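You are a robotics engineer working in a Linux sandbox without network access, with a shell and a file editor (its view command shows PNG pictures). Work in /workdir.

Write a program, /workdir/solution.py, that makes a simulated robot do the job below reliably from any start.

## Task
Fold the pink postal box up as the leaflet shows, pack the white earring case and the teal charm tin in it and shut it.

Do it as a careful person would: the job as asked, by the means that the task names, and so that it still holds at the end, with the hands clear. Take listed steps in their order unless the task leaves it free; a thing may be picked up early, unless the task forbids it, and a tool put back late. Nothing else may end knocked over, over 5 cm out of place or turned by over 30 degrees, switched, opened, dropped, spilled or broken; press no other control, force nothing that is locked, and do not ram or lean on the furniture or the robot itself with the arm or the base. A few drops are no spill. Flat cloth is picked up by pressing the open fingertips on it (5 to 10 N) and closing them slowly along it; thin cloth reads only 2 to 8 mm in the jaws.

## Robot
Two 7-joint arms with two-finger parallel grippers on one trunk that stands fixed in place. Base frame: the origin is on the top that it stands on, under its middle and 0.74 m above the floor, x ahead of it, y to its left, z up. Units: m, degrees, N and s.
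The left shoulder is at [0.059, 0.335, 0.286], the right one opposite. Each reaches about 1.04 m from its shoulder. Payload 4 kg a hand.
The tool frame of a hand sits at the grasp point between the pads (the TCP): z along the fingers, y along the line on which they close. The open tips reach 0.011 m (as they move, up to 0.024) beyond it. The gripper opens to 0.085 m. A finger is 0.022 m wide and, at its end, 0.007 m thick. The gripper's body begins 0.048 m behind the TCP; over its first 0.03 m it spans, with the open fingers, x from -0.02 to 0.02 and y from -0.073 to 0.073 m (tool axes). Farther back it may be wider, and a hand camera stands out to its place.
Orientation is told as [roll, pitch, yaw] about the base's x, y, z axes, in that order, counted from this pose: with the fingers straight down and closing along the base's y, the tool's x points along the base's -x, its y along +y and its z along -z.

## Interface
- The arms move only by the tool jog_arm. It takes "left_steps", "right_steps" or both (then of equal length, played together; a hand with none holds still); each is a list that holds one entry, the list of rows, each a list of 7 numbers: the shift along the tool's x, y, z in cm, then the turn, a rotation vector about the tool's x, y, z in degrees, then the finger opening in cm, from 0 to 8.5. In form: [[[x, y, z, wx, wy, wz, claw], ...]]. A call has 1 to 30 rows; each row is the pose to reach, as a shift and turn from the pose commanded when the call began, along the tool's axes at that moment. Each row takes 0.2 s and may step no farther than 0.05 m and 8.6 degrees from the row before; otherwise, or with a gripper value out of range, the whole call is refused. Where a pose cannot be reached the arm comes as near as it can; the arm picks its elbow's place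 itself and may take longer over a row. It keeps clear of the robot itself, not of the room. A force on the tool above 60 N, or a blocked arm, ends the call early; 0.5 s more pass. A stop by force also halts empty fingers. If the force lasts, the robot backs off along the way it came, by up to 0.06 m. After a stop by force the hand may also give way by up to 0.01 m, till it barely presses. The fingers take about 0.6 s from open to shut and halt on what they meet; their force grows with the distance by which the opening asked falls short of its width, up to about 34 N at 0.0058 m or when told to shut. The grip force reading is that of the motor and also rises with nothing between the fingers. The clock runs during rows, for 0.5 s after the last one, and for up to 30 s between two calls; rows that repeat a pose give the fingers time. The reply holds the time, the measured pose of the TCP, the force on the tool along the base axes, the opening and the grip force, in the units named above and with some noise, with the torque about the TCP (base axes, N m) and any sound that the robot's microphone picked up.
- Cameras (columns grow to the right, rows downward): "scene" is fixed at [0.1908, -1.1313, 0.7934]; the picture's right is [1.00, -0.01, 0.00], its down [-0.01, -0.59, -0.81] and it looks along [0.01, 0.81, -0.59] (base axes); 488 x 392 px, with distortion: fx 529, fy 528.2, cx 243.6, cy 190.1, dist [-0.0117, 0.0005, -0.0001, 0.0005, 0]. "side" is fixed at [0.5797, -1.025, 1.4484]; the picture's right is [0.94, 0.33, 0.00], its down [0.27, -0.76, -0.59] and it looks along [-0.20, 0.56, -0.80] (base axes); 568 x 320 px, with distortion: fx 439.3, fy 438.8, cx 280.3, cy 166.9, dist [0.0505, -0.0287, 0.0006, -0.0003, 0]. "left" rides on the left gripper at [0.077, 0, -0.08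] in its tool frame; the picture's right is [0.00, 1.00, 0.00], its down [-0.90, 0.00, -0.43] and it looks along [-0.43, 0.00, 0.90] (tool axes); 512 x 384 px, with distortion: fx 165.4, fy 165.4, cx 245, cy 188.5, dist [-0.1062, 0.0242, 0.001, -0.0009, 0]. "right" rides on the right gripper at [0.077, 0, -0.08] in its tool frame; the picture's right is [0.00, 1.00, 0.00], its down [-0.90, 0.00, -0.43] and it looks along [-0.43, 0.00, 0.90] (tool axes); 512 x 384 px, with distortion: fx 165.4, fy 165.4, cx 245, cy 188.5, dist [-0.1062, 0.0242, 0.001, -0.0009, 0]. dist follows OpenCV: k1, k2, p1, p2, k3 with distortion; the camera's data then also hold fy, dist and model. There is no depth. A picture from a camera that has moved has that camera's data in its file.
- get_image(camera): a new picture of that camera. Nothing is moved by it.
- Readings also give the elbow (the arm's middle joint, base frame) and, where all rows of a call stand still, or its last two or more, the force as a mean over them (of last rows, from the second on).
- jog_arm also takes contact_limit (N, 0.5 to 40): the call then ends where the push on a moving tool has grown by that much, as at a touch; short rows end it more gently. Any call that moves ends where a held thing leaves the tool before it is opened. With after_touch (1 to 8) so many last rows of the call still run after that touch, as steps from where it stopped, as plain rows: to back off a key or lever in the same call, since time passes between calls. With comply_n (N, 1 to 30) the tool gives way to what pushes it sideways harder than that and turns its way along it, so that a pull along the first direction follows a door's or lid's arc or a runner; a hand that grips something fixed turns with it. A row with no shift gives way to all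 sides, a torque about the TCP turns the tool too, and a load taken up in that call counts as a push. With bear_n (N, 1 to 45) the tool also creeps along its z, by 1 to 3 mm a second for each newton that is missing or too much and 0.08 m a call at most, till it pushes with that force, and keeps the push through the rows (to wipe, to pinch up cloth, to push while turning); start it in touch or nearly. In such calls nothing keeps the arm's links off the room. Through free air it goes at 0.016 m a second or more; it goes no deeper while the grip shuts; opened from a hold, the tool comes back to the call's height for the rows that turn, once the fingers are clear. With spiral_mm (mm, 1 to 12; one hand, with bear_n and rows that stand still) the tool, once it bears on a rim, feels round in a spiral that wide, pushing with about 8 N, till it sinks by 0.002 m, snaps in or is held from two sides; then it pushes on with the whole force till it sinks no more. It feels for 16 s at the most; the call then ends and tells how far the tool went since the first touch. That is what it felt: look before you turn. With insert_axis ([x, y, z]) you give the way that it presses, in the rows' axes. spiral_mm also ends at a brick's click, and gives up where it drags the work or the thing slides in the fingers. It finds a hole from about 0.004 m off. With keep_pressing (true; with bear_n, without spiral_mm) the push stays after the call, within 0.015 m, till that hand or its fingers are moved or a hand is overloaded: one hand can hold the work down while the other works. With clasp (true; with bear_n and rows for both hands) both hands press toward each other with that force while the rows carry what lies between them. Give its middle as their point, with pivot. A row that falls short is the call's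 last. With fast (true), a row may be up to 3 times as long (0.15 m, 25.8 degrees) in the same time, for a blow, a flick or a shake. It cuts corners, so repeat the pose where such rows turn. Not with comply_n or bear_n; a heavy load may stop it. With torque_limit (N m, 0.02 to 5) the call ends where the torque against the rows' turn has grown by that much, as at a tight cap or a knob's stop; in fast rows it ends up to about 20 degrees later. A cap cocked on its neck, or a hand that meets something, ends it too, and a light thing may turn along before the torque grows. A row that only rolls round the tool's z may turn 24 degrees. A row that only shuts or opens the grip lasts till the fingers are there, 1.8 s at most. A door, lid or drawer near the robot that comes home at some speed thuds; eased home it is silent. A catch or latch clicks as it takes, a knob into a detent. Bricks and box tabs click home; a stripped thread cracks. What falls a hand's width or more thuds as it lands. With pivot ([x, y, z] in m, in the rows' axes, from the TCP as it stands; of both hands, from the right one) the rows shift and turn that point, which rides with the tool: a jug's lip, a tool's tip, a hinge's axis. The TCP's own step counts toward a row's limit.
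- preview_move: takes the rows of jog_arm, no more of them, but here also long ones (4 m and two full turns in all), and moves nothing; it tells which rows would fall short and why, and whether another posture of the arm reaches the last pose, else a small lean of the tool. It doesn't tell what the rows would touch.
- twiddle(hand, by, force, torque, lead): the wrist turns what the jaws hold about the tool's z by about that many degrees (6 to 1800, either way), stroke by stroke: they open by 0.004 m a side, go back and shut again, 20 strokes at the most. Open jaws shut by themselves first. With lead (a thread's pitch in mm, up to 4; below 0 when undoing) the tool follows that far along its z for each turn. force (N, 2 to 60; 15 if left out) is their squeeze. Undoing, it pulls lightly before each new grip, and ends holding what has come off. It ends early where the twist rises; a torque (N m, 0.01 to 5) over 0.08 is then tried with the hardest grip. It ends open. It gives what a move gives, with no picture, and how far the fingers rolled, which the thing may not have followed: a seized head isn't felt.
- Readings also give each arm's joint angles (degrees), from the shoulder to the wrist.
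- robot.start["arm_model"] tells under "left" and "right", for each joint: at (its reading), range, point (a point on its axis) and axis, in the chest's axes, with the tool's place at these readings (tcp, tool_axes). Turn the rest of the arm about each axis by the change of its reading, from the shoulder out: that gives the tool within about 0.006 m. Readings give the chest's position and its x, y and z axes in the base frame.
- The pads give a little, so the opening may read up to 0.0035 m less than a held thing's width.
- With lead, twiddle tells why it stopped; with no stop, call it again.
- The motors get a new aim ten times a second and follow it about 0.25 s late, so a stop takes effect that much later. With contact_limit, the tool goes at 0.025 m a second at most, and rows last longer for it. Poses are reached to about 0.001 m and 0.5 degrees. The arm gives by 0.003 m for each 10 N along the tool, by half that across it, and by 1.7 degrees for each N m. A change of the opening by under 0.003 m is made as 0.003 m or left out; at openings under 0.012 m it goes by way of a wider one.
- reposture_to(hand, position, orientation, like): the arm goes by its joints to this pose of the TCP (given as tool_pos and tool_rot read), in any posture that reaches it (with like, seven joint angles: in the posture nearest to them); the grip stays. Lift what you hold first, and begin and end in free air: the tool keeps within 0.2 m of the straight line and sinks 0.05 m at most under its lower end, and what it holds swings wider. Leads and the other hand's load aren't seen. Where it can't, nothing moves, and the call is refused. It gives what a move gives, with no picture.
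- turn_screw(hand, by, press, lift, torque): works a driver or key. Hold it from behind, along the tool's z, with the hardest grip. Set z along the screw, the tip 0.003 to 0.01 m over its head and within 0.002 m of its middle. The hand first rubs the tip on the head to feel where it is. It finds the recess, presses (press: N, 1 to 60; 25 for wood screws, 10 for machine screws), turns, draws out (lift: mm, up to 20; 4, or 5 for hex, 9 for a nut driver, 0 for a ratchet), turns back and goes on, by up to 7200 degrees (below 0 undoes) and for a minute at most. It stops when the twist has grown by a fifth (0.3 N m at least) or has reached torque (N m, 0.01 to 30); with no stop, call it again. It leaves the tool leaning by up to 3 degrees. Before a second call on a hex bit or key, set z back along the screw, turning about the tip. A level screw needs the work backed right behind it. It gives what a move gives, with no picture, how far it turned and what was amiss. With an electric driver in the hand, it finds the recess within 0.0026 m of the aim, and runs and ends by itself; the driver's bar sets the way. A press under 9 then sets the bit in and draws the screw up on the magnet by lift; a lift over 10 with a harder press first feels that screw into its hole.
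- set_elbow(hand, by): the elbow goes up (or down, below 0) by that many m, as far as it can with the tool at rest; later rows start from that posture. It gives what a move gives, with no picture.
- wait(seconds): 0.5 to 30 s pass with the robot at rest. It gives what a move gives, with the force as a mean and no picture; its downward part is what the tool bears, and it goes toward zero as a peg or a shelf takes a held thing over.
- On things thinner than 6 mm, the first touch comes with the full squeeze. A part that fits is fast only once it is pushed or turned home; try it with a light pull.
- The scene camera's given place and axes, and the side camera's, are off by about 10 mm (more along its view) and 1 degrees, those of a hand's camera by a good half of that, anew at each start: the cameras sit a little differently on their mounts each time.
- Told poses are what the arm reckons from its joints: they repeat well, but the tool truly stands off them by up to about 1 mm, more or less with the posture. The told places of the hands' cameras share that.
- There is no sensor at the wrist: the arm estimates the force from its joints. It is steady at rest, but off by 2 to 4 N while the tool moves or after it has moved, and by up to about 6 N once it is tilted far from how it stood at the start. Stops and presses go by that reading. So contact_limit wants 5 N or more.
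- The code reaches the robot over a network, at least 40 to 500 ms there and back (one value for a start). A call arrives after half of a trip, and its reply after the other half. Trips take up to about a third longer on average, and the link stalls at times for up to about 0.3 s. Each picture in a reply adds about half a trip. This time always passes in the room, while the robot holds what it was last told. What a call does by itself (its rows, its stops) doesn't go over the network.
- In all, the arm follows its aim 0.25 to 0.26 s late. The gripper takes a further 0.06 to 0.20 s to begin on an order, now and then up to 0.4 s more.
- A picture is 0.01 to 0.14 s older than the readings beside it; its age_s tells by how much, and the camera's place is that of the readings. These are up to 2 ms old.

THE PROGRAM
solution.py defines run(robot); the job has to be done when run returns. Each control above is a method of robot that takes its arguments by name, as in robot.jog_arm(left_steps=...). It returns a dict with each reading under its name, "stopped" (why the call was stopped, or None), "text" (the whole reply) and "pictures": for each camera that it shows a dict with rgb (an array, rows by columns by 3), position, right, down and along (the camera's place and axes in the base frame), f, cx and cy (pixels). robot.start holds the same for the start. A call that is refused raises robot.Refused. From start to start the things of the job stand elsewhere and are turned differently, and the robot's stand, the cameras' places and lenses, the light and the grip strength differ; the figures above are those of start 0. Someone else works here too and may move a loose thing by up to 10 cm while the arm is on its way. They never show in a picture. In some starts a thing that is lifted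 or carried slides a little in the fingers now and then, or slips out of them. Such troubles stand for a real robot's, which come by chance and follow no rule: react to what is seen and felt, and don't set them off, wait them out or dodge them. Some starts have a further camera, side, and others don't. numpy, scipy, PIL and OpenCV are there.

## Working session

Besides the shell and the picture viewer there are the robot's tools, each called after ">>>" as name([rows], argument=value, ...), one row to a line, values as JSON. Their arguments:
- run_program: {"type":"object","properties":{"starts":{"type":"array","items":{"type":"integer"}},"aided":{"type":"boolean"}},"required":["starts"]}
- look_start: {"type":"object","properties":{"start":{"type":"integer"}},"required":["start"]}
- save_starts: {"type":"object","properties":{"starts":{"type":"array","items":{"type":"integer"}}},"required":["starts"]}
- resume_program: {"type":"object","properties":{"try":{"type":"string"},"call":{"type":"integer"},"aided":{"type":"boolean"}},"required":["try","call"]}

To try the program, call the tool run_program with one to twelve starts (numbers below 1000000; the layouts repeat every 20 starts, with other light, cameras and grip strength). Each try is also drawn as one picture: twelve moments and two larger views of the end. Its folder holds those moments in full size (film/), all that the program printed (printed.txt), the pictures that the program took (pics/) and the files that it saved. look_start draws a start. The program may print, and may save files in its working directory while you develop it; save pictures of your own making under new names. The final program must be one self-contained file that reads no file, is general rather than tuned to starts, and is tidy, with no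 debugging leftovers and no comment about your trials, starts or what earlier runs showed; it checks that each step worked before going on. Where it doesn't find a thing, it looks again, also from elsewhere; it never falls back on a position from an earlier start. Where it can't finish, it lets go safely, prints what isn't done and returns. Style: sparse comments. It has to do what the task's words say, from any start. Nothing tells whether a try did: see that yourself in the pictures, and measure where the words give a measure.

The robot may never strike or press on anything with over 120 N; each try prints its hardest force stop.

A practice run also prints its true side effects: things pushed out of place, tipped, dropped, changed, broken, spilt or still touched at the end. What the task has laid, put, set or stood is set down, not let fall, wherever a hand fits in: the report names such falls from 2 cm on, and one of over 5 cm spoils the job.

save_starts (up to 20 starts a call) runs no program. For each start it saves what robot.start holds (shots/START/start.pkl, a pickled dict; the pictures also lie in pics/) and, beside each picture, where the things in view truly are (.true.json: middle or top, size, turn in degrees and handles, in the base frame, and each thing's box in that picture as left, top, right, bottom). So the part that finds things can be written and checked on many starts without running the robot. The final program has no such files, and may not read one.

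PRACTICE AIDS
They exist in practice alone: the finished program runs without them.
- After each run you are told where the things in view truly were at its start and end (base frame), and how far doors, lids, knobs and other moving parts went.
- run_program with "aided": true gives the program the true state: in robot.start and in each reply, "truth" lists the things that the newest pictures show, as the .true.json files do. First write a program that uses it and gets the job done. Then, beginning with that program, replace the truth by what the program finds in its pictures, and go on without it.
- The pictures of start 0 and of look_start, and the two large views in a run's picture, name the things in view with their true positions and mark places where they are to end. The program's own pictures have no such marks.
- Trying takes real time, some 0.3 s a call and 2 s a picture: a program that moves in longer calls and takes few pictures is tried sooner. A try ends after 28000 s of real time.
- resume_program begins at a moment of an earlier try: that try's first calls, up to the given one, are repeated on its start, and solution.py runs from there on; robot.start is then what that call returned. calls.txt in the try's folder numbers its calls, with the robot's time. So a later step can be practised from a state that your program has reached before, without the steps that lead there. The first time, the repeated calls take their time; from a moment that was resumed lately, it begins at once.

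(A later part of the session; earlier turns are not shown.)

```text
truly, at the start (base frame, m): pink postal box middle [0.202, -0.068, 0.002], turned 114.0 degrees; white earring case middle [0.121, 0.131, 0.017], turned 126.0 degrees; pink postal box inside top [0.201, -0.069, 0.003], turned 114.0 degrees; teal charm tin middle [0.192, 0.182, 0.017], turned 126.0 degrees; pink postal box inner wall middle [0.34, -0.008, 0.002], turned to -0.0 degrees (shut 90.0, open 0.0); pink postal box wall top middle [0.313, -0.019, 0.002], turned to -0.0 degrees (shut 90.0, open 0.0); pink postal box left front ear middle [0.33, -0.129, 0.002], turned to -0.0 degrees (shut 90.0, open 0.0); pink postal box front wall middle [0.287, -0.031, 0.002], turned to -0.0 degrees (shut 90.0, open 0.0); pink postal box right front ear middle [0.244, 0.067, 0.002], turned to -0.0 degrees (shut 90.0, open 0.0); pink postal box left side middle [0.245, -0.166, 0.002], turned to -0.0 degrees (shut 90.0, open 0.0); pink postal box right side middle [0.159, 0.03, 0.002], turned to -0.0 degrees (shut 90.0, open 0.0); pink postal box left back ear middle [0.161, -0.203, 0.002], turned to 0.0 degrees (shut 90.0, open 0.0); pink postal box back wall middle [0.118, -0.105, 0.002], turned to -0.0 degrees (shut 90.0, open 0.0); order board middle [0.157, 0.157, 0.006], turned 126.0 degrees
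truly, at the end (base frame, m): pink postal box middle [0.238, -0.1, 0.002], turned -113.0 degrees; white earring case middle [0.224, -0.132, 0.012], turned -23.0 degrees; pink postal box inside top [0.24, -0.101, 0.003], turned -113.0 degrees; teal charm tin middle [0.25, -0.07, 0.012], turned -27.0 degrees; pink postal box left lid wing middle [0.272, -0.031, 0.031], turned to 88.4 degrees (shut 90.0, open 0.0); pink postal box left side middle [0.27, -0.025, 0.027], turned to 89.7 degrees (shut 90.0, open 0.0); pink postal box lid middle [0.244, -0.103, 0.05], turned to 93.9 degrees (shut 90.0, open 0.0); pink postal box wall top middle [0.18, -0.075, 0.053], turned to 82.7 degrees (shut 90.0, open 0.0); pink postal box left front ear middle [0.201, -0.027, 0.027], turned to 89.6 degrees (shut 90.0, open 0.0); pink postal box left back ear middle [0.317, -0.076, 0.027], turned to 89.5 degrees (shut 90.0, open 0.0); pink postal box inner wall middle [0.183, -0.077, 0.028], turned to 96.4 degrees (shut 90.0, open 0.0); pink postal box lid flap middle [0.187, -0.078, 0.026], turned to 86.1 degrees (shut 90.0, open 0.0); pink postal box front wall middle [0.177, -0.074, 0.027], turned to 89.5 degrees (shut 90.0, open 0.0); pink postal box back wall middle [0.3, -0.127, 0.027], turned to 88.7 degrees (shut 90.0, open 0.0); order board middle [0.157, 0.16, 0.006], turned 125.0 degrees; pink postal box right front ear middle [0.159, -0.123, 0.027], turned to 89.6 degrees (shut 90.0, open 0.0)
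truly, parts that move: pink postal box inner wall turns from 90 (shut) to 0 (open) degrees: -0 at the start, -0 to 108.5 on the way, 96.4 at the end; pink postal box wall top turns from 90 (shut) to 0 (open) degrees: -0 at the start, -0 to 97.4 on the way, 82.7 at the end; pink postal box left front ear turns from 90 (shut) to 0 (open) degrees: -0 at the start, -27.9 to 145.7 on the way, 89.6 at the end; pink postal box front wall turns from 90 (shut) to 0 (open) degrees: -0 at the start, -0.1 to 90.8 on the way, 89.5 at the end; pink postal box right front ear turns from 90 (shut) to 0 (open) degrees: -0 at the start, -27.8 to 145.1 on the way, 89.6 at the end; pink postal box left side turns from 90 (shut) to 0 (open) degrees: -0 at the start, -0 to 146.8 on the way, 89.7 at the end; pink postal box right side turns from 90 (shut) to 0 (open) degrees: -0 at the start, -0 to 146.2 on the way, 89.6 at the end; pink postal box left back ear turns from 90 (shut) to 0 (open) degrees: 0 at the start, -27.9 to 152.4 on the way, 89.5 at the end
The box is folded, packed and shut.

start 511: the program ran to its end; ended at 827 s after 451 calls; force stops 0; side effects: none; picture: runs/080_start511/film.png
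truly, at the start (base frame, m): pink postal box middle [0.216, -0.129, 0.002], turned 31.0 degrees; white earring case middle [0.417, 0.024, 0.017], turned -149.0 degrees; pink postal box inside top [0.215, -0.127, 0.003], turned 31.0 degrees; teal charm tin middle [0.373, 0.1, 0.017], turned -149.0 degrees; order board middle [0.394, 0.063, 0.006], turned -149.0 degrees; pink postal box right back ear middle [0.259, 0.005, 0.002], turned to 0.0 degrees (shut 90.0, open 0.0); pink postal box right lid wing middle [0.203, 0.077, 0.002], turned to 0.0 degrees (shut 90.0, open 0.0); pink postal box right front ear middle [0.355, -0.152, 0.002], turned to -0.0 degrees (shut 90.0, open 0.0); pink postal box right side middle [0.307, -0.073, 0.002], turned to -0.0 degrees (shut 90.0, open 0.0); pink postal box inner wall middle [0.293, -0.257, 0.002], turned to -0.0 degrees (shut 90.0, open 0.0); pink postal box wall top middle [0.279, -0.232, 0.002], turned to -0.0 degrees (shut 90.0, open 0.0); pink postal box front wall middle [0.264, -0.208, 0.002], turned to -0.0 degrees (shut 90.0, open 0.0); pink postal box lid middle [0.122, 0.024, 0.002], turned to -0.0 degrees (shut 90.0, open 0.0); pink postal box back wall middle [0.168, -0.05, 0.002], turned to -0.0 degrees (shut 90.0, open 0.0); pink postal box lid flap middle [0.08, 0.095, 0.002], turned to 0.0 degrees (shut 90.0, open 0.0)
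truly, at the end (base frame, m): pink postal box middle [0.239, -0.1, 0.002], turned -110.0 degrees; white earring case middle [0.227, -0.134, 0.012], turned -19.0 degrees; pink postal box inside top [0.241, -0.101, 0.003], turned -110.0 degrees; teal charm tin middle [0.249, -0.072, 0.012], turned -21.0 degrees; pink postal box left lid wing middle [0.269, -0.028, 0.033], turned to 87.9 degrees (shut 90.0, open 0.0); pink postal box left side middle [0.267, -0.023, 0.027], turned to 89.6 degrees (shut 90.0, open 0.0); pink postal box lid middle [0.246, -0.103, 0.052], turned to 93.1 degrees (shut 90.0, open 0.0); pink postal box wall top middle [0.179, -0.079, 0.053], turned to 83.0 degrees (shut 90.0, open 0.0); pink postal box left back ear middle [0.317, -0.071, 0.027], turned to 89.4 degrees (shut 90.0, open 0.0); pink postal box left front ear middle [0.197, -0.029, 0.027], turned to 89.6 degrees (shut 90.0, open 0.0); pink postal box lid flap middle [0.187, -0.082, 0.03], turned to 86.6 degrees (shut 90.0, open 0.0); pink postal box inner wall middle [0.183, -0.08, 0.028], turned to 96.1 degrees (shut 90.0, open 0.0); pink postal box front wall middle [0.176, -0.078, 0.027], turned to 89.5 degrees (shut 90.0, open 0.0); pink postal box back wall middle [0.303, -0.123, 0.027], turned to 87.5 degrees (shut 90.0, open 0.0); pink postal box right front ear middle [0.162, -0.128, 0.027], turned to 89.6 degrees (shut 90.0, open 0.0); pink postal box right back ear middle [0.281, -0.172, 0.027], turned to 89.4 degrees (shut 90.0, open 0.0)
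truly, parts that move: pink postal box right back ear turns from 90 (shut) to 0 (open) degrees: 0 at the start, -24.3 to 150.3 on the way, 89.4 at the end; pink postal box right lid wing turns from 90 (shut) to 0 (open) degrees: 0 at the start, 0 to 153.2 on the way, 89.8 at the end; pink postal box right front ear turns from 90 (shut) to 0 (open) degrees: -0 at the start, -24.3 to 144.8 on the way, 89.6 at the end; pink postal box right side turns from 90 (shut) to 0 (open) degrees: -0 at the start, -0 to 144.9 on the way, 89.6 at the end; pink postal box inner wall turns from 90 (shut) to 0 (open) degrees: -0 at the start, -0 to 104 on the way, 96.1 at the end; pink postal box wall top turns from 90 (shut) to 0 (open) degrees: -0 at the start, -0 to 97.5 on the way, 83 at the end; pink postal box front wall turns from 90 (shut) to 0 (open) degrees: -0 at the start, -0 to 91.4 on the way, 89.5 at the end; pink postal box lid turns from 90 (shut) to 0 (open) degrees: -0 at the start, -0.3 to 93.1 on the way, 93.1 at the end
The box is folded, packed and shut.

start 512: the program ran to its end; ended at 925 s after 458 calls; force stops 0; side effects: none; picture: runs/080_start512/film.png
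truly, at the start (base frame, m): pink postal box middle [0.213, 0.051, 0.002], turned 87.0 degrees; white earring case middle [0.225, 0.277, 0.017], turned 68.0 degrees; pink postal box inside top [0.211, 0.051, 0.003], turned 87.0 degrees; teal charm tin middle [0.306, 0.243, 0.017], turned 68.0 degrees; pink postal box inner wall middle [0.362, 0.044, 0.002], turned to -0.0 degrees (shut 90.0, open 0.0); pink postal box wall top middle [0.334, 0.046, 0.002], turned to -0.0 degrees (shut 90.0, open 0.0); pink postal box front wall middle [0.305, 0.047, 0.002], turned to -0.0 degrees (shut 90.0, open 0.0); pink postal box right front ear middle [0.31, 0.154, 0.002], turned to -0.0 degrees (shut 90.0, open 0.0); pink postal box left front ear middle [0.3, -0.06, 0.002], turned to -0.0 degrees (shut 90.0, open 0.0); pink postal box right side middle [0.218, 0.158, 0.002], turned to -0.0 degrees (shut 90.0, open 0.0); pink postal box left side middle [0.208, -0.056, 0.002], turned to -0.0 degrees (shut 90.0, open 0.0); order board middle [0.267, 0.26, 0.006], turned 68.0 degrees; pink postal box back wall middle [0.121, 0.055, 0.002], turned to -0.0 degrees (shut 90.0, open 0.0); pink postal box right back ear middle [0.126, 0.162, 0.002], turned to 0.0 degrees (shut 90.0, open 0.0); pink postal box left back ear middle [0.116, -0.052, 0.002], turned to 0.0 degrees (shut 90.0, open 0.0)
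truly, at the end (base frame, m): pink postal box middle [0.244, -0.1, 0.002], turned -114.0 degrees; white earring case middle [0.23, -0.132, 0.012], turned 157.0 degrees; pink postal box inside top [0.245, -0.101, 0.003], turned -114.0 degrees; teal charm tin middle [0.255, -0.069, 0.012], turned 43.0 degrees; pink postal box left lid wing middle [0.279, -0.031, 0.033], turned to 88.2 degrees (shut 90.0, open 0.0); pink postal box left side middle [0.276, -0.025, 0.027], turned to 89.6 degrees (shut 90.0, open 0.0); pink postal box lid middle [0.25, -0.103, 0.052], turned to 93.2 degrees (shut 90.0, open 0.0); pink postal box wall top middle [0.186, -0.075, 0.053], turned to 82.7 degrees (shut 90.0, open 0.0); pink postal box left front ear middle [0.207, -0.027, 0.027], turned to 89.6 degrees (shut 90.0, open 0.0); pink postal box left back ear middle [0.323, -0.077, 0.027], turned to 89.4 degrees (shut 90.0, open 0.0); order board middle [0.264, 0.26, 0.006], turned 68.0 degrees; pink postal box inner wall middle [0.189, -0.076, 0.028], turned to 96.4 degrees (shut 90.0, open 0.0); pink postal box front wall middle [0.183, -0.073, 0.027], turned to 89.5 degrees (shut 90.0, open 0.0); pink postal box back wall middle [0.306, -0.127, 0.027], turned to 87.5 degrees (shut 90.0, open 0.0); pink postal box right front ear middle [0.165, -0.123, 0.027], turned to 89.6 degrees (shut 90.0, open 0.0); pink postal box right back ear middle [0.281, -0.174, 0.027], turned to 89.4 degrees (shut 90.0, open 0.0)
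truly, parts that move: pink postal box inner wall turns from 90 (shut) to 0 (open) degrees: -0 at the start, -0 to 108.3 on the way, 96.4 at the end; pink postal box wall top turns from 90 (shut) to 0 (open) degrees: -0 at the start, -0 to 97.5 on the way, 82.7 at the end; pink postal box front wall turns from 90 (shut) to 0 (open) degrees: -0 at the start, -0 to 91 on the way, 89.5 at the end; pink postal box right front ear turns from 90 (shut) to 0 (open) degrees: -0 at the start, -23.2 to 146.7 on the way, 89.6 at the end; pink postal box left front ear turns from 90 (shut) to 0 (open) degrees: -0 at the start, -27.9 to 145.2 on the way, 89.6 at the end; pink postal box right side turns from 90 (shut) to 0 (open) degrees: -0 at the start, -0 to 144.5 on the way, 89.6 at the end; pink postal box left side turns from 90 (shut) to 0 (open) degrees: -0 at the start, -0 to 146.5 on the way, 89.6 at the end; pink postal box back wall turns from 90 (shut) to 0 (open) degrees: -0 at the start, -0.2 to 90.5 on the way, 87.5 at the end
Interrupted: the charm tin is not between the fingers
The box is folded, packed and shut.

start 514: the program ran to its end; ended at 810 s after 428 calls; force stops 0; side effects: none; picture: runs/080_start514/film.png
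truly, at the start (base frame, m): pink postal box middle [0.243, -0.137, 0.002], turned 110.0 degrees; white earring case middle [0.26, 0.081, 0.017], turned -176.0 degrees; pink postal box inside top [0.242, -0.138, 0.003], turned 110.0 degrees; teal charm tin middle [0.254, 0.169, 0.017], turned -176.0 degrees; pink postal box left front ear middle [0.366, -0.207, 0.002], turned to -0.0 degrees (shut 90.0, open 0.0); order board middle [0.257, 0.126, 0.006], turned -176.0 degrees; pink postal box inner wall middle [0.384, -0.087, 0.002], turned to -0.0 degrees (shut 90.0, open 0.0); pink postal box wall top middle [0.357, -0.096, 0.002], turned to -0.0 degrees (shut 90.0, open 0.0); pink postal box front wall middle [0.33, -0.106, 0.002], turned to -0.0 degrees (shut 90.0, open 0.0); pink postal box left side middle [0.279, -0.238, 0.002], turned to -0.0 degrees (shut 90.0, open 0.0); pink postal box right front ear middle [0.294, -0.005, 0.002], turned to -0.0 degrees (shut 90.0, open 0.0); pink postal box right side middle [0.207, -0.037, 0.002], turned to -0.0 degrees (shut 90.0, open 0.0); pink postal box left back ear middle [0.193, -0.269, 0.002], turned to 0.0 degrees (shut 90.0, open 0.0); pink postal box back wall middle [0.156, -0.169, 0.002], turned to -0.0 degrees (shut 90.0, open 0.0)
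truly, at the end (base frame, m): pink postal box middle [0.242, -0.101, 0.002], turned -112.0 degrees; white earring case middle [0.228, -0.133, 0.012], turned -22.0 degrees; pink postal box inside top [0.243, -0.101, 0.003], turned -112.0 degrees; teal charm tin middle [0.253, -0.072, 0.012], turned -23.0 degrees; pink postal box left lid wing middle [0.275, -0.031, 0.032], turned to 88.5 degrees (shut 90.0, open 0.0); pink postal box left side middle [0.273, -0.025, 0.027], turned to 89.6 degrees (shut 90.0, open 0.0); pink postal box lid middle [0.248, -0.103, 0.051], turned to 93.4 degrees (shut 90.0, open 0.0); pink postal box wall top middle [0.183, -0.077, 0.053], turned to 82.0 degrees (shut 90.0, open 0.0); pink postal box left front ear middle [0.203, -0.028, 0.027], turned to 89.6 degrees (shut 90.0, open 0.0); pink postal box left back ear middle [0.321, -0.075, 0.027], turned to 89.4 degrees (shut 90.0, open 0.0); pink postal box inner wall middle [0.186, -0.078, 0.028], turned to 97.1 degrees (shut 90.0, open 0.0); pink postal box front wall middle [0.18, -0.076, 0.027], turned to 89.5 degrees (shut 90.0, open 0.0); pink postal box back wall middle [0.305, -0.126, 0.027], turned to 87.6 degrees (shut 90.0, open 0.0); order board middle [0.258, 0.125, 0.006], turned -176.0 degrees; pink postal box right front ear middle [0.163, -0.126, 0.027], turned to 89.6 degrees (shut 90.0, open 0.0); pink postal box right back ear middle [0.281, -0.174, 0.027], turned to 89.4 degrees (shut 90.0, open 0.0)
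truly, parts that move: pink postal box left front ear turns from 90 (shut) to 0 (open) degrees: -0 at the start, -27.9 to 146.6 on the way, 89.6 at the end; pink postal box inner wall turns from 90 (shut) to 0 (open) degrees: -0 at the start, -0 to 108.7 on the way, 97.1 at the end; pink postal box wall top turns from 90 (shut) to 0 (open) degrees: -0 at the start, -0 to 98 on the way, 82 at the end; pink postal box front wall turns from 90 (shut) to 0 (open) degrees: -0 at the start, -0 to 91.1 on the way, 89.5 at the end; pink postal box left side turns from 90 (shut) to 0 (open) degrees: -0 at the start, -0 to 146.6 on the way, 89.6 at the end; pink postal box right front ear turns from 90 (shut) to 0 (open) degrees: -0 at the start, -27.9 to 145.9 on the way, 89.6 at the end; pink postal box right side turns from 90 (shut) to 0 (open) degrees: -0 at the start, -0 to 146.6 on the way, 89.6 at the end; pink postal box left back ear turns from 90 (shut) to 0 (open) degrees: 0 at the start, -27.9 to 151.7 on the way, 89.4 at the end
The box is folded, packed and shut.

start 515: the program ran to its end; ended at 859 s after 452 calls; force stops 0; side effects: none; picture: runs/080_start515/film.png
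truly, at the start (base frame, m): pink postal box middle [0.133, -0.197, 0.002], turned 50.0 degrees; white earring case middle [0.237, 0.024, 0.017], turned 37.0 degrees; pink postal box inside top [0.131, -0.196, 0.003], turned 50.0 degrees; teal charm tin middle [0.29, -0.046, 0.017], turned 37.0 degrees; pink postal box inner wall middle [0.247, -0.294, 0.002], turned to -0.0 degrees (shut 90.0, open 0.0); order board middle [0.264, -0.012, 0.006], turned 37.0 degrees; pink postal box right front ear middle [0.273, -0.176, 0.002], turned to -0.0 degrees (shut 90.0, open 0.0); pink postal box wall top middle [0.225, -0.276, 0.002], turned to -0.0 degrees (shut 90.0, open 0.0); pink postal box front wall middle [0.203, -0.257, 0.002], turned to -0.0 degrees (shut 90.0, open 0.0); pink postal box left front ear middle [0.134, -0.339, 0.002], turned to -0.0 degrees (shut 90.0, open 0.0); pink postal box right side middle [0.202, -0.116, 0.002], turned to -0.0 degrees (shut 90.0, open 0.0)
truly, at the end (base frame, m): pink postal box middle [0.132, -0.201, 0.002], turned -111.0 degrees; white earring case middle [0.121, -0.231, 0.012], turned -21.0 degrees; pink postal box inside top [0.134, -0.202, 0.003], turned -111.0 degrees; teal charm tin middle [0.144, -0.17, 0.012], turned -16.0 degrees; pink postal box left back ear middle [0.21, -0.174, 0.027], turned to 89.5 degrees (shut 90.0, open 0.0); pink postal box left lid wing middle [0.164, -0.13, 0.031], turned to 88.9 degrees (shut 90.0, open 0.0); pink postal box left side middle [0.161, -0.125, 0.027], turned to 89.7 degrees (shut 90.0, open 0.0); order board middle [0.264, -0.014, 0.006], turned 36.0 degrees; pink postal box back wall middle [0.195, -0.225, 0.027], turned to 87.7 degrees (shut 90.0, open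 0.0); pink postal box lid middle [0.139, -0.204, 0.05], turned to 94.8 degrees (shut 90.0, open 0.0); pink postal box left front ear middle [0.091, -0.13, 0.027], turned to 89.6 degrees (shut 90.0, open 0.0); pink postal box right back ear middle [0.172, -0.273, 0.027], turned to 89.5 degrees (shut 90.0, open 0.0); pink postal box wall top middle [0.073, -0.178, 0.053], turned to 82.9 degrees (shut 90.0, open 0.0); pink postal box lid flap middle [0.08, -0.181, 0.026], turned to 84.8 degrees (shut 90.0, open 0.0); pink postal box inner wall middle [0.076, -0.18, 0.028], turned to 96.3 degrees (shut 90.0, open 0.0); pink postal box front wall middle [0.07, -0.177, 0.027], turned to 89.5 degrees (shut 90.0, open 0.0)
truly, parts that move: pink postal box inner wall turns from 90 (shut) to 0 (open) degrees: -0 at the start, -0 to 100.8 on the way, 96.3 at the end; pink postal box right front ear turns from 90 (shut) to 0 (open) degrees: -0 at the start, -27.1 to 145.4 on the way, 89.6 at the end; pink postal box wall top turns from 90 (shut) to 0 (open) degrees: -0 at the start, -0 to 97.3 on the way, 82.9 at the end; pink postal box front wall turns from 90 (shut) to 0 (open) degrees: -0 at the start, -0 to 91 on the way, 89.5 at the end; pink postal box left front ear turns from 90 (shut) to 0 (open) degrees: -0 at the start, -25.9 to 145.1 on the way, 89.6 at the end; pink postal box right side turns from 90 (shut) to 0 (open) degrees: -0 at the start, -0 to 145.9 on the way, 89.7 at the end; pink postal box right back ear turns from 90 (shut) to 0 (open) degrees: 0 at the start, -27 to 151.4 on the way, 89.5 at the end; pink postal box left side turns from 90 (shut) to 0 (open) degrees: -0 at the start, -0 to 145.5 on the way, 89.7 at the end
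The box is folded, packed and shut.

start 516: the program ran to its end; ended at 1000 s after 462 calls; force stops 0; side effects: none; picture: runs/080_start516/film.png
truly, at the start (base frame, m): pink postal box middle [0.161, -0.151, 0.002], turned 36.0 degrees; white earring case middle [0.329, -0.013, 0.017], turned 119.0 degrees; pink postal box inside top [0.16, -0.15, 0.003], turned 36.0 degrees; teal charm tin middle [0.406, 0.03, 0.017], turned 119.0 degrees; order board middle [0.369, 0.009, 0.006], turned 119.0 degrees; pink postal box right side middle [0.248, -0.088, 0.002], turned to -0.0 degrees (shut 90.0, open 0.0); pink postal box right front ear middle [0.302, -0.163, 0.002], turned to -0.0 degrees (shut 90.0, open 0.0); pink postal box inner wall middle [0.248, -0.272, 0.002], turned to -0.0 degrees (shut 90.0, open 0.0); pink postal box right back ear middle [0.194, -0.014, 0.002], turned to 0.0 degrees (shut 90.0, open 0.0); pink postal box wall top middle [0.232, -0.249, 0.002], turned to -0.0 degrees (shut 90.0, open 0.0); pink postal box front wall middle [0.215, -0.226, 0.002], turned to -0.0 degrees (shut 90.0, open 0.0); pink postal box right lid wing middle [0.132, 0.053, 0.002], turned to 0.0 degrees (shut 90.0, open 0.0); pink postal box left front ear middle [0.128, -0.289, 0.002], turned to -0.0 degrees (shut 90.0, open 0.0); pink postal box back wall middle [0.107, -0.076, 0.002], turned to -0.0 degrees (shut 90.0, open 0.0)
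truly, at the end (base frame, m): pink postal box middle [0.159, -0.155, 0.002], turned -113.0 degrees; white earring case middle [0.145, -0.186, 0.012], turned -22.0 degrees; pink postal box inside top [0.161, -0.156, 0.003], turned -113.0 degrees; teal charm tin middle [0.169, -0.126, 0.012], turned -17.0 degrees; pink postal box left back ear middle [0.238, -0.131, 0.027], turned to 89.6 degrees (shut 90.0, open 0.0); pink postal box left lid wing middle [0.192, -0.086, 0.03], turned to 90.2 degrees (shut 90.0, open 0.0); pink postal box left side middle [0.191, -0.08, 0.027], turned to 89.6 degrees (shut 90.0, open 0.0); pink postal box lid middle [0.164, -0.157, 0.049], turned to 93.5 degrees (shut 90.0, open 0.0); pink postal box back wall middle [0.221, -0.181, 0.027], turned to 89.6 degrees (shut 90.0, open 0.0); pink postal box left front ear middle [0.121, -0.083, 0.027], turned to 89.6 degrees (shut 90.0, open 0.0); order board middle [0.368, 0.009, 0.006], turned 119.0 degrees; pink postal box wall top middle [0.1, -0.131, 0.053], turned to 82.3 degrees (shut 90.0, open 0.0); pink postal box inner wall middle [0.104, -0.132, 0.028], turned to 96.9 degrees (shut 90.0, open 0.0); pink postal box right back ear middle [0.197, -0.229, 0.027], turned to 89.6 degrees (shut 90.0, open 0.0); pink postal box lid flap middle [0.107, -0.134, 0.025], turned to 86.6 degrees (shut 90.0, open 0.0); pink postal box front wall middle [0.097, -0.13, 0.027], turned to 89.5 degrees (shut 90.0, open 0.0)
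truly, parts that move: pink postal box right side turns from 90 (shut) to 0 (open) degrees: -0 at the start, -0 to 146 on the way, 89.6 at the end; pink postal box right front ear turns from 90 (shut) to 0 (open) degrees: -0 at the start, -27.2 to 146.9 on the way, 89.6 at the end; pink postal box inner wall turns from 90 (shut) to 0 (open) degrees: -0 at the start, -0 to 111.2 on the way, 96.9 at the end; pink postal box right back ear turns from 90 (shut) to 0 (open) degrees: 0 at the start, -27.2 to 151 on the way, 89.6 at the end; pink postal box wall top turns from 90 (shut) to 0 (open) degrees: -0 at the start, -0 to 98.4 on the way, 82.3 at the end; pink postal box front wall turns from 90 (shut) to 0 (open) degrees: -0 at the start, -0 to 90.7 on the way, 89.5 at the end; pink postal box right lid wing turns from 90 (shut) to 0 (open) degrees: 0 at the start, 0 to 151.3 on the way, 89 at the end; pink postal box left front ear turns from 90 (shut) to 0 (open) degrees: -0 at the start, -27.1 to 147.4 on the way, 89.6 at the end
The box is folded, packed and shut.

start 518: the program ran to its end; ended at 770 s after 426 calls; force stops 0; side effects: none; picture: runs/080_start518/film.png
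truly, at the start (base frame, m): pink postal box middle [0.295, -0.139, 0.002], turned 113.0 degrees; white earring case middle [0.276, 0.156, 0.017], turned 104.0 degrees; pink postal box inside top [0.294, -0.139, 0.003], turned 113.0 degrees; teal charm tin middle [0.361, 0.177, 0.017], turned 104.0 degrees; order board middle [0.319, 0.167, 0.006], turned 104.0 degrees; pink postal box left front ear middle [0.422, -0.202, 0.002], turned to -0.0 degrees (shut 90.0, open 0.0); pink postal box inner wall middle [0.434, -0.081, 0.002], turned to -0.0 degrees (shut 90.0, open 0.0); pink postal box wall top middle [0.407, -0.092, 0.002], turned to -0.0 degrees (shut 90.0, open 0.0); pink postal box left side middle [0.336, -0.238, 0.002], turned to -0.0 degrees (shut 90.0, open 0.0); pink postal box front wall middle [0.381, -0.103, 0.002], turned to -0.0 degrees (shut 90.0, open 0.0); pink postal box right front ear middle [0.34, -0.004, 0.002], turned to -0.0 degrees (shut 90.0, open 0.0); pink postal box left back ear middle [0.252, -0.273, 0.002], turned to 0.0 degrees (shut 90.0, open 0.0); pink postal box right side middle [0.254, -0.04, 0.002], turned to -0.0 degrees (shut 90.0, open 0.0); pink postal box back wall middle [0.21, -0.174, 0.002], turned to -0.0 degrees (shut 90.0, open 0.0)
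truly, at the end (base frame, m): pink postal box middle [0.241, -0.1, 0.002], turned -110.0 degrees; white earring case middle [0.23, -0.133, 0.012], turned -19.0 degrees; pink postal box inside top [0.243, -0.101, 0.003], turned -110.0 degrees; teal charm tin middle [0.252, -0.069, 0.012], turned -17.0 degrees; pink postal box left lid wing middle [0.271, -0.028, 0.03], turned to 88.2 degrees (shut 90.0, open 0.0); pink postal box left side middle [0.269, -0.024, 0.027], turned to 89.6 degrees (shut 90.0, open 0.0); pink postal box lid middle [0.246, -0.102, 0.049], turned to 93.1 degrees (shut 90.0, open 0.0); pink postal box wall top middle [0.182, -0.079, 0.053], turned to 82.4 degrees (shut 90.0, open 0.0); pink postal box left front ear middle [0.2, -0.029, 0.027], turned to 89.6 degrees (shut 90.0, open 0.0); pink postal box left back ear middle [0.319, -0.072, 0.027], turned to 89.6 degrees (shut 90.0, open 0.0); order board middle [0.32, 0.166, 0.006], turned 104.0 degrees; pink postal box inner wall middle [0.185, -0.08, 0.028], turned to 96.7 degrees (shut 90.0, open 0.0); pink postal box lid flap middle [0.189, -0.081, 0.025], turned to 87.0 degrees (shut 90.0, open 0.0); pink postal box front wall middle [0.178, -0.078, 0.027], turned to 89.5 degrees (shut 90.0, open 0.0); pink postal box back wall middle [0.304, -0.123, 0.027], turned to 89.9 degrees (shut 90.0, open 0.0); pink postal box right front ear middle [0.164, -0.128, 0.027], turned to 89.6 degrees (shut 90.0, open 0.0)
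truly, parts that move: pink postal box left front ear turns from 90 (shut) to 0 (open) degrees: -0 at the start, -27 to 145.4 on the way, 89.6 at the end; pink postal box inner wall turns from 90 (shut) to 0 (open) degrees: -0 at the start, -0 to 110 on the way, 96.7 at the end; pink postal box wall top turns from 90 (shut) to 0 (open) degrees: -0 at the start, -0 to 97.4 on the way, 82.4 at the end; pink postal box left side turns from 90 (shut) to 0 (open) degrees: -0 at the start, -0 to 145.9 on the way, 89.6 at the end; pink postal box front wall turns from 90 (shut) to 0 (open) degrees: -0 at the start, -0 to 91.8 on the way, 89.5 at the end; pink postal box right front ear turns from 90 (shut) to 0 (open) degrees: -0 at the start, -25.1 to 144.1 on the way, 89.6 at the end; pink postal box left back ear turns from 90 (shut) to 0 (open) degrees: 0 at the start, -26.9 to 152.9 on the way, 89.6 at the end; pink postal box right side turns from 90 (shut) to 0 (open) degrees: -0 at the start, -0 to 145.2 on the way, 89.6 at the end
The box is folded, packed and shut.
```

```bash
cd /workdir; ls runs/080_start512/film | head -30; ls runs/080_start512/pics | tail -34 | tr '\n' ' '; python3 - <<'EOF'
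import glob,cv2,numpy as np
ims=[]
for d in sorted(glob.glob('runs/080_*')):
    f=sorted(glob.glob(d+'/pics/*right*.png'))[-1]
    im=cv2.imread(f)[40:300,110:470].copy(); cv2.putText(im,d[-3:],(5,20),0,.7,(255,255,255),2); ims.append(im)
ims+= [ims[0]*0]*2
cv2.imwrite('v/end080.png',np.vstack([np.hstack(ims[i:i+4]) for i in (0,4,8)]))
EOF
```

```text
00_0s.png
01_35s.png
02_74s.png
03_114s.png
04_164s.png
05_228s.png
06_284s.png
07_398s.png
08_554s.png
09_690s.png
10_808s.png
11_925s.png
421_right.json 421_right.png 426_left.json 426_left.png 438_left.json 438_left.png 439_right.json 439_right.png 443_left.json 443_left.png 444_right.json 444_right.png 447_left.json 447_left.png 463_left.json 463_left.png 464_right.json 464_right.png 487_left.json 487_left.png 488_right.json 488_right.png 492_left.json 492_left.png 493_right.json 493_right.png 506_left.json 506_left.png 507_right.json 507_right.png 512_left.json 512_left.png 513_right.json 513_right.png 
```

View /workdir/v/end080.png

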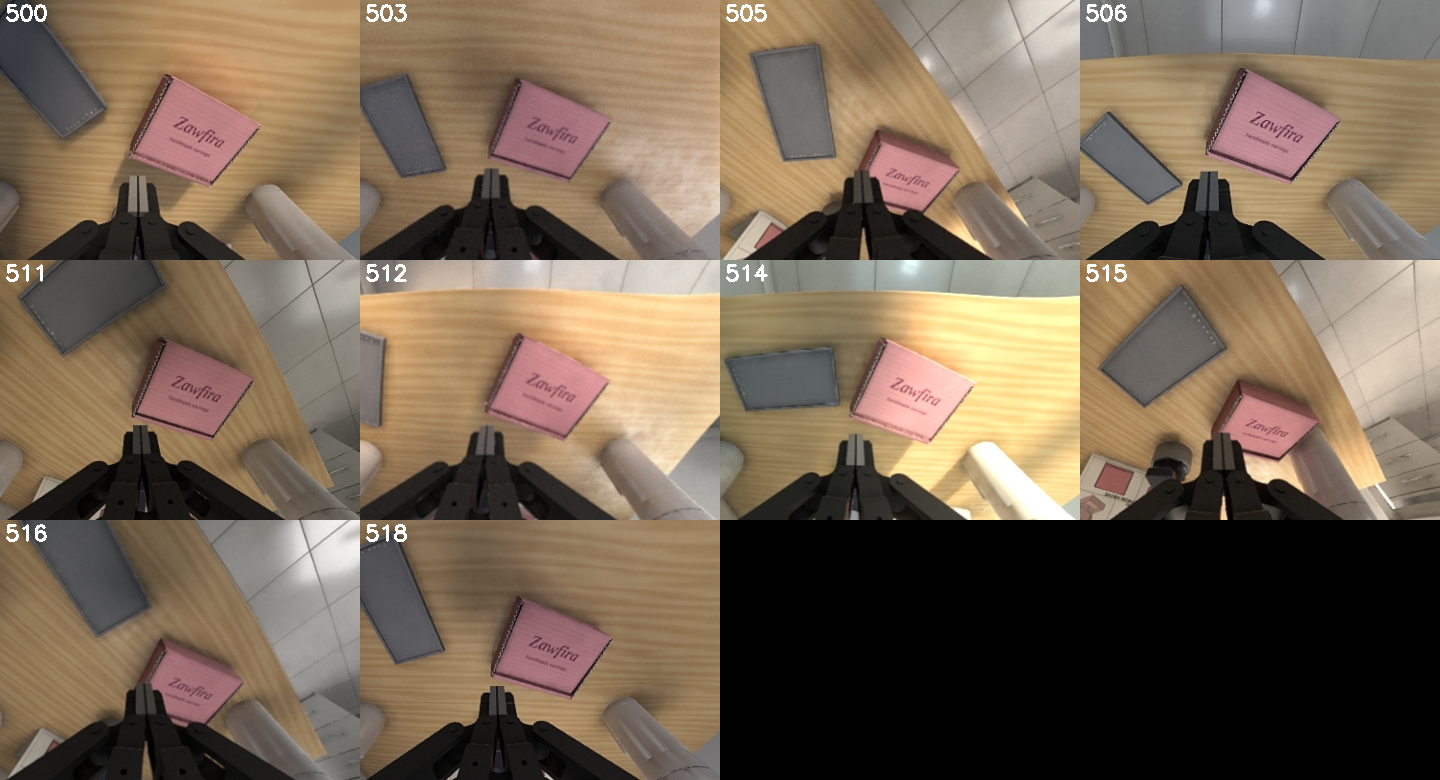

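```bash
cd /workdir && python3 - <<'EOF'
import cv2,numpy as np
ims=[]
for n in ('426_left','444_right','447_left','464_right'):
    im=cv2.imread(f'runs/080_start512/pics/{n}.png')[20:300,80:430].copy(); cv2.putText(im,n,(5,20),0,.6,(255,255,255),2); ims.append(im)
cv2.imwrite('v/tin512.png',np.hstack(ims))
EOF
```

```text
(no output)
```

View /workdir/v/tin512.png

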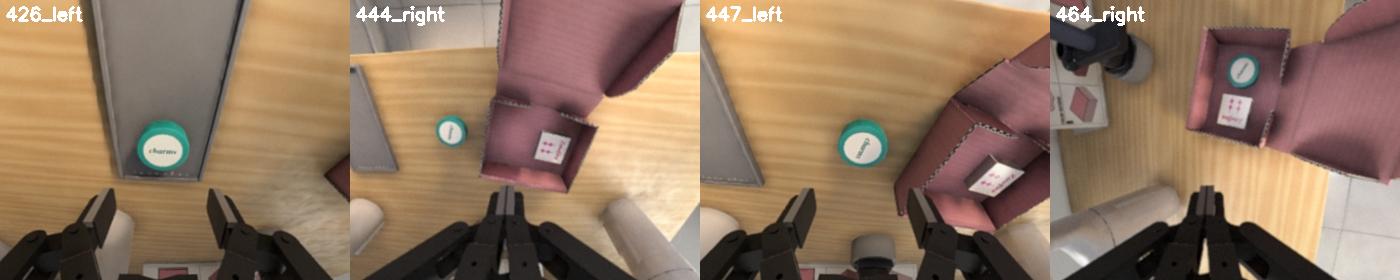

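>>> run_program(starts=[501,502,504,507,508,509,510,513,517,519], aided=false)

```text
start 501: the program ran to its end; ended at 899 s after 422 calls; force stops 0; side effects: none; picture: runs/081_start501/film.png
truly, at the start (base frame, m): pink postal box middle [0.252, -0.139, 0.002], turned 90.0 degrees; white earring case middle [0.165, 0.114, 0.017], turned 94.0 degrees; pink postal box inside top [0.25, -0.139, 0.003], turned 90.0 degrees; teal charm tin middle [0.253, 0.12, 0.017], turned 94.0 degrees; pink postal box left front ear middle [0.344, -0.246, 0.002], turned to -0.0 degrees (shut 90.0, open 0.0); pink postal box right front ear middle [0.345, -0.032, 0.002], turned to -0.0 degrees (shut 90.0, open 0.0); pink postal box inner wall middle [0.401, -0.139, 0.002], turned to -0.0 degrees (shut 90.0, open 0.0); pink postal box wall top middle [0.373, -0.139, 0.002], turned to -0.0 degrees (shut 90.0, open 0.0); pink postal box left side middle [0.252, -0.246, 0.002], turned to -0.0 degrees (shut 90.0, open 0.0); pink postal box right side middle [0.252, -0.032, 0.002], turned to -0.0 degrees (shut 90.0, open 0.0); pink postal box front wall middle [0.344, -0.139, 0.002], turned to -0.0 degrees (shut 90.0, open 0.0); order board middle [0.21, 0.117, 0.006], turned 94.0 degrees; pink postal box right back ear middle [0.16, -0.032, 0.002], turned to 0.0 degrees (shut 90.0, open 0.0); pink postal box left back ear middle [0.16, -0.246, 0.002], turned to 0.0 degrees (shut 90.0, open 0.0); pink postal box back wall middle [0.16, -0.139, 0.002], turned to -0.0 degrees (shut 90.0, open 0.0)
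truly, at the end (base frame, m): pink postal box middle [0.237, -0.101, 0.002], turned -109.0 degrees; white earring case middle [0.225, -0.132, 0.012], turned -19.0 degrees; pink postal box inside top [0.239, -0.101, 0.003], turned -109.0 degrees; teal charm tin middle [0.246, -0.071, 0.012], turned -21.0 degrees; pink postal box left lid wing middle [0.267, -0.029, 0.033], turned to 88.5 degrees (shut 90.0, open 0.0); pink postal box left side middle [0.264, -0.024, 0.027], turned to 89.6 degrees (shut 90.0, open 0.0); pink postal box lid middle [0.244, -0.103, 0.052], turned to 92.9 degrees (shut 90.0, open 0.0); pink postal box wall top middle [0.177, -0.08, 0.053], turned to 83.0 degrees (shut 90.0, open 0.0); pink postal box left back ear middle [0.315, -0.072, 0.027], turned to 89.4 degrees (shut 90.0, open 0.0); pink postal box left front ear middle [0.195, -0.03, 0.027], turned to 89.6 degrees (shut 90.0, open 0.0); pink postal box lid flap middle [0.185, -0.083, 0.031], turned to 86.8 degrees (shut 90.0, open 0.0); pink postal box inner wall middle [0.181, -0.081, 0.028], turned to 96.2 degrees (shut 90.0, open 0.0); pink postal box back wall middle [0.301, -0.123, 0.027], turned to 87.5 degrees (shut 90.0, open 0.0); pink postal box front wall middle [0.174, -0.079, 0.027], turned to 89.5 degrees (shut 90.0, open 0.0); order board middle [0.209, 0.115, 0.006], turned 94.0 degrees; pink postal box right back ear middle [0.28, -0.172, 0.027], turned to 89.4 degrees (shut 90.0, open 0.0)
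truly, parts that move: pink postal box left front ear turns from 90 (shut) to 0 (open) degrees: -0 at the start, -27.9 to 145.1 on the way, 89.6 at the end; pink postal box right front ear turns from 90 (shut) to 0 (open) degrees: -0 at the start, -25 to 146.5 on the way, 89.6 at the end; pink postal box inner wall turns from 90 (shut) to 0 (open) degrees: -0 at the start, -0 to 108.9 on the way, 96.2 at the end; pink postal box wall top turns from 90 (shut) to 0 (open) degrees: -0 at the start, -0 to 97.2 on the way, 83 at the end; pink postal box left side turns from 90 (shut) to 0 (open) degrees: -0 at the start, -0 to 146.6 on the way, 89.6 at the end; pink postal box right side turns from 90 (shut) to 0 (open) degrees: -0 at the start, -0 to 145.2 on the way, 89.6 at the end; pink postal box front wall turns from 90 (shut) to 0 (open) degrees: -0 at the start, -0 to 91.5 on the way, 89.5 at the end; pink postal box right back ear turns from 90 (shut) to 0 (open) degrees: 0 at the start, -24.9 to 150.4 on the way, 89.4 at the end
The box is folded, packed and shut.

start 502: the program ran to its end; ended at 973 s after 442 calls; force stops 0; side effects: none; picture: runs/081_start502/film.png
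truly, at the start (base frame, m): pink postal box middle [0.203, -0.154, 0.002], turned 92.0 degrees; white earring case middle [0.228, 0.122, 0.017], turned 52.0 degrees; pink postal box inside top [0.201, -0.154, 0.003], turned 92.0 degrees; teal charm tin middle [0.297, 0.068, 0.017], turned 52.0 degrees; pink postal box left front ear middle [0.3, -0.257, 0.002], turned to -0.0 degrees (shut 90.0, open 0.0); pink postal box inner wall middle [0.352, -0.148, 0.002], turned to -0.0 degrees (shut 90.0, open 0.0); order board middle [0.264, 0.094, 0.006], turned 52.0 degrees; pink postal box left side middle [0.207, -0.261, 0.002], turned to -0.0 degrees (shut 90.0, open 0.0); pink postal box right front ear middle [0.291, -0.043, 0.002], turned to -0.0 degrees (shut 90.0, open 0.0); pink postal box wall top middle [0.324, -0.149, 0.002], turned to -0.0 degrees (shut 90.0, open 0.0); pink postal box front wall middle [0.295, -0.15, 0.002], turned to -0.0 degrees (shut 90.0, open 0.0); pink postal box left back ear middle [0.116, -0.264, 0.002], turned to 0.0 degrees (shut 90.0, open 0.0)
truly, at the end (base frame, m): pink postal box middle [0.246, -0.102, 0.002], turned -114.0 degrees; white earring case middle [0.232, -0.134, 0.012], turned -23.0 degrees; pink postal box inside top [0.247, -0.103, 0.003], turned -114.0 degrees; teal charm tin middle [0.259, -0.073, 0.012], turned -21.0 degrees; pink postal box left lid wing middle [0.281, -0.033, 0.031], turned to 88.0 degrees (shut 90.0, open 0.0); pink postal box left side middle [0.279, -0.027, 0.027], turned to 89.7 degrees (shut 90.0, open 0.0); pink postal box lid middle [0.251, -0.105, 0.05], turned to 93.8 degrees (shut 90.0, open 0.0); pink postal box wall top middle [0.188, -0.076, 0.053], turned to 82.3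 degrees (shut 90.0, open 0.0); pink postal box left front ear middle [0.209, -0.028, 0.027], turned to 89.6 degrees (shut 90.0, open 0.0); pink postal box left back ear middle [0.325, -0.08, 0.027], turned to 89.5 degrees (shut 90.0, open 0.0); pink postal box inner wall middle [0.191, -0.077, 0.028], turned to 96.8 degrees (shut 90.0, open 0.0); pink postal box lid flap middle [0.195, -0.079, 0.027], turned to 86.0 degrees (shut 90.0, open 0.0); pink postal box front wall middle [0.185, -0.074, 0.027], turned to 89.5 degrees (shut 90.0, open 0.0); pink postal box back wall middle [0.307, -0.13, 0.027], turned to 88.3 degrees (shut 90.0, open 0.0); order board middle [0.264, 0.095, 0.006], turned 52.0 degrees; pink postal box right front ear middle [0.166, -0.123, 0.027], turned to 89.6 degrees (shut 90.0, open 0.0)
truly, parts that move: pink postal box left front ear turns from 90 (shut) to 0 (open) degrees: -0 at the start, -27.9 to 143.2 on the way, 89.6 at the end; pink postal box inner wall turns from 90 (shut) to 0 (open) degrees: -0 at the start, -0 to 110.2 on the way, 96.8 at the end; pink postal box left side turns from 90 (shut) to 0 (open) degrees: -0 at the start, -0 to 146.3 on the way, 89.7 at the end; pink postal box right front ear turns from 90 (shut) to 0 (open) degrees: -0 at the start, -26 to 146.8 on the way, 89.6 at the end; pink postal box wall top turns from 90 (shut) to 0 (open) degrees: -0 at the start, -0 to 97.2 on the way, 82.3 at the end; pink postal box front wall turns from 90 (shut) to 0 (open) degrees: -0 at the start, -0 to 91.5 on the way, 89.5 at the end; pink postal box left back ear turns from 90 (shut) to 0 (open) degrees: 0 at the start, -27.9 to 152 on the way, 89.5 at the end; pink postal box right side turns from 90 (shut)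 to 0 (open) degrees: -0 at the start, -0 to 145.5 on the way, 89.6 at the end
Interrupted: stopped in row 2 (left hand): the held thing left the tool; the commanded pose is now the measured one
The box is folded, packed and shut.

start 504: the program ran to its end; ended at 881 s after 422 calls; force stops 0; side effects: none; picture: runs/081_start504/film.png
truly, at the start (base frame, m): pink postal box middle [0.307, -0.156, 0.002], turned 112.0 degrees; white earring case middle [0.217, 0.107, 0.017], turned 107.0 degrees; pink postal box inside top [0.305, -0.157, 0.003], turned 112.0 degrees; teal charm tin middle [0.302, 0.132, 0.017], turned 107.0 degrees; pink postal box left side middle [0.348, -0.256, 0.002], turned to -0.0 degrees (shut 90.0, open 0.0); pink postal box left front ear middle [0.433, -0.22, 0.002], turned to -0.0 degrees (shut 90.0, open 0.0); pink postal box left back ear middle [0.263, -0.29, 0.002], turned to 0.0 degrees (shut 90.0, open 0.0); order board middle [0.261, 0.12, 0.006], turned 107.0 degrees; pink postal box front wall middle [0.392, -0.121, 0.002], turned to -0.0 degrees (shut 90.0, open 0.0); pink postal box back wall middle [0.222, -0.191, 0.002], turned to -0.0 degrees (shut 90.0, open 0.0); pink postal box wall top middle [0.419, -0.11, 0.002], turned to -0.0 degrees (shut 90.0, open 0.0); pink postal box right front ear middle [0.352, -0.022, 0.002], turned to -0.0 degrees (shut 90.0, open 0.0); pink postal box inner wall middle [0.445, -0.1, 0.002], turned to -0.0 degrees (shut 90.0, open 0.0); pink postal box left lid wing middle [0.175, -0.314, 0.002], turned to 0.0 degrees (shut 90.0, open 0.0); pink postal box lid middle [0.141, -0.224, 0.002], turned to -0.0 degrees (shut 90.0, open 0.0); pink postal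 box right side middle [0.266, -0.057, 0.002], turned to -0.0 degrees (shut 90.0, open 0.0)
truly, at the end (base frame, m): pink postal box middle [0.243, -0.101, 0.002], turned -111.0 degrees; white earring case middle [0.233, -0.132, 0.012], turned -21.0 degrees; pink postal box inside top [0.245, -0.102, 0.003], turned -111.0 degrees; teal charm tin middle [0.258, -0.071, 0.012], turned -17.0 degrees; pink postal box left lid wing middle [0.275, -0.031, 0.033], turned to 91.5 degrees (shut 90.0, open 0.0); pink postal box left side middle [0.272, -0.025, 0.027], turned to 89.6 degrees (shut 90.0, open 0.0); pink postal box lid middle [0.25, -0.104, 0.052], turned to 93.3 degrees (shut 90.0, open 0.0); pink postal box wall top middle [0.184, -0.079, 0.053], turned to 82.1 degrees (shut 90.0, open 0.0); pink postal box left front ear middle [0.203, -0.03, 0.027], turned to 89.6 degrees (shut 90.0, open 0.0); pink postal box left back ear middle [0.322, -0.074, 0.027], turned to 89.4 degrees (shut 90.0, open 0.0); pink postal box lid flap middle [0.192, -0.082, 0.03], turned to 86.5 degrees (shut 90.0, open 0.0); pink postal box inner wall middle [0.188, -0.08, 0.028], turned to 97.0 degrees (shut 90.0, open 0.0); pink postal box front wall middle [0.181, -0.078, 0.027], turned to 89.5 degrees (shut 90.0, open 0.0); pink postal box back wall middle [0.307, -0.125, 0.027], turned to 87.5 degrees (shut 90.0, open 0.0); order board middle [0.26, 0.119, 0.006], turned 106.0 degrees; pink postal box right front ear middle [0.166, -0.128, 0.027], turned to 89.6 degrees (shut 90.0, open 0.0)
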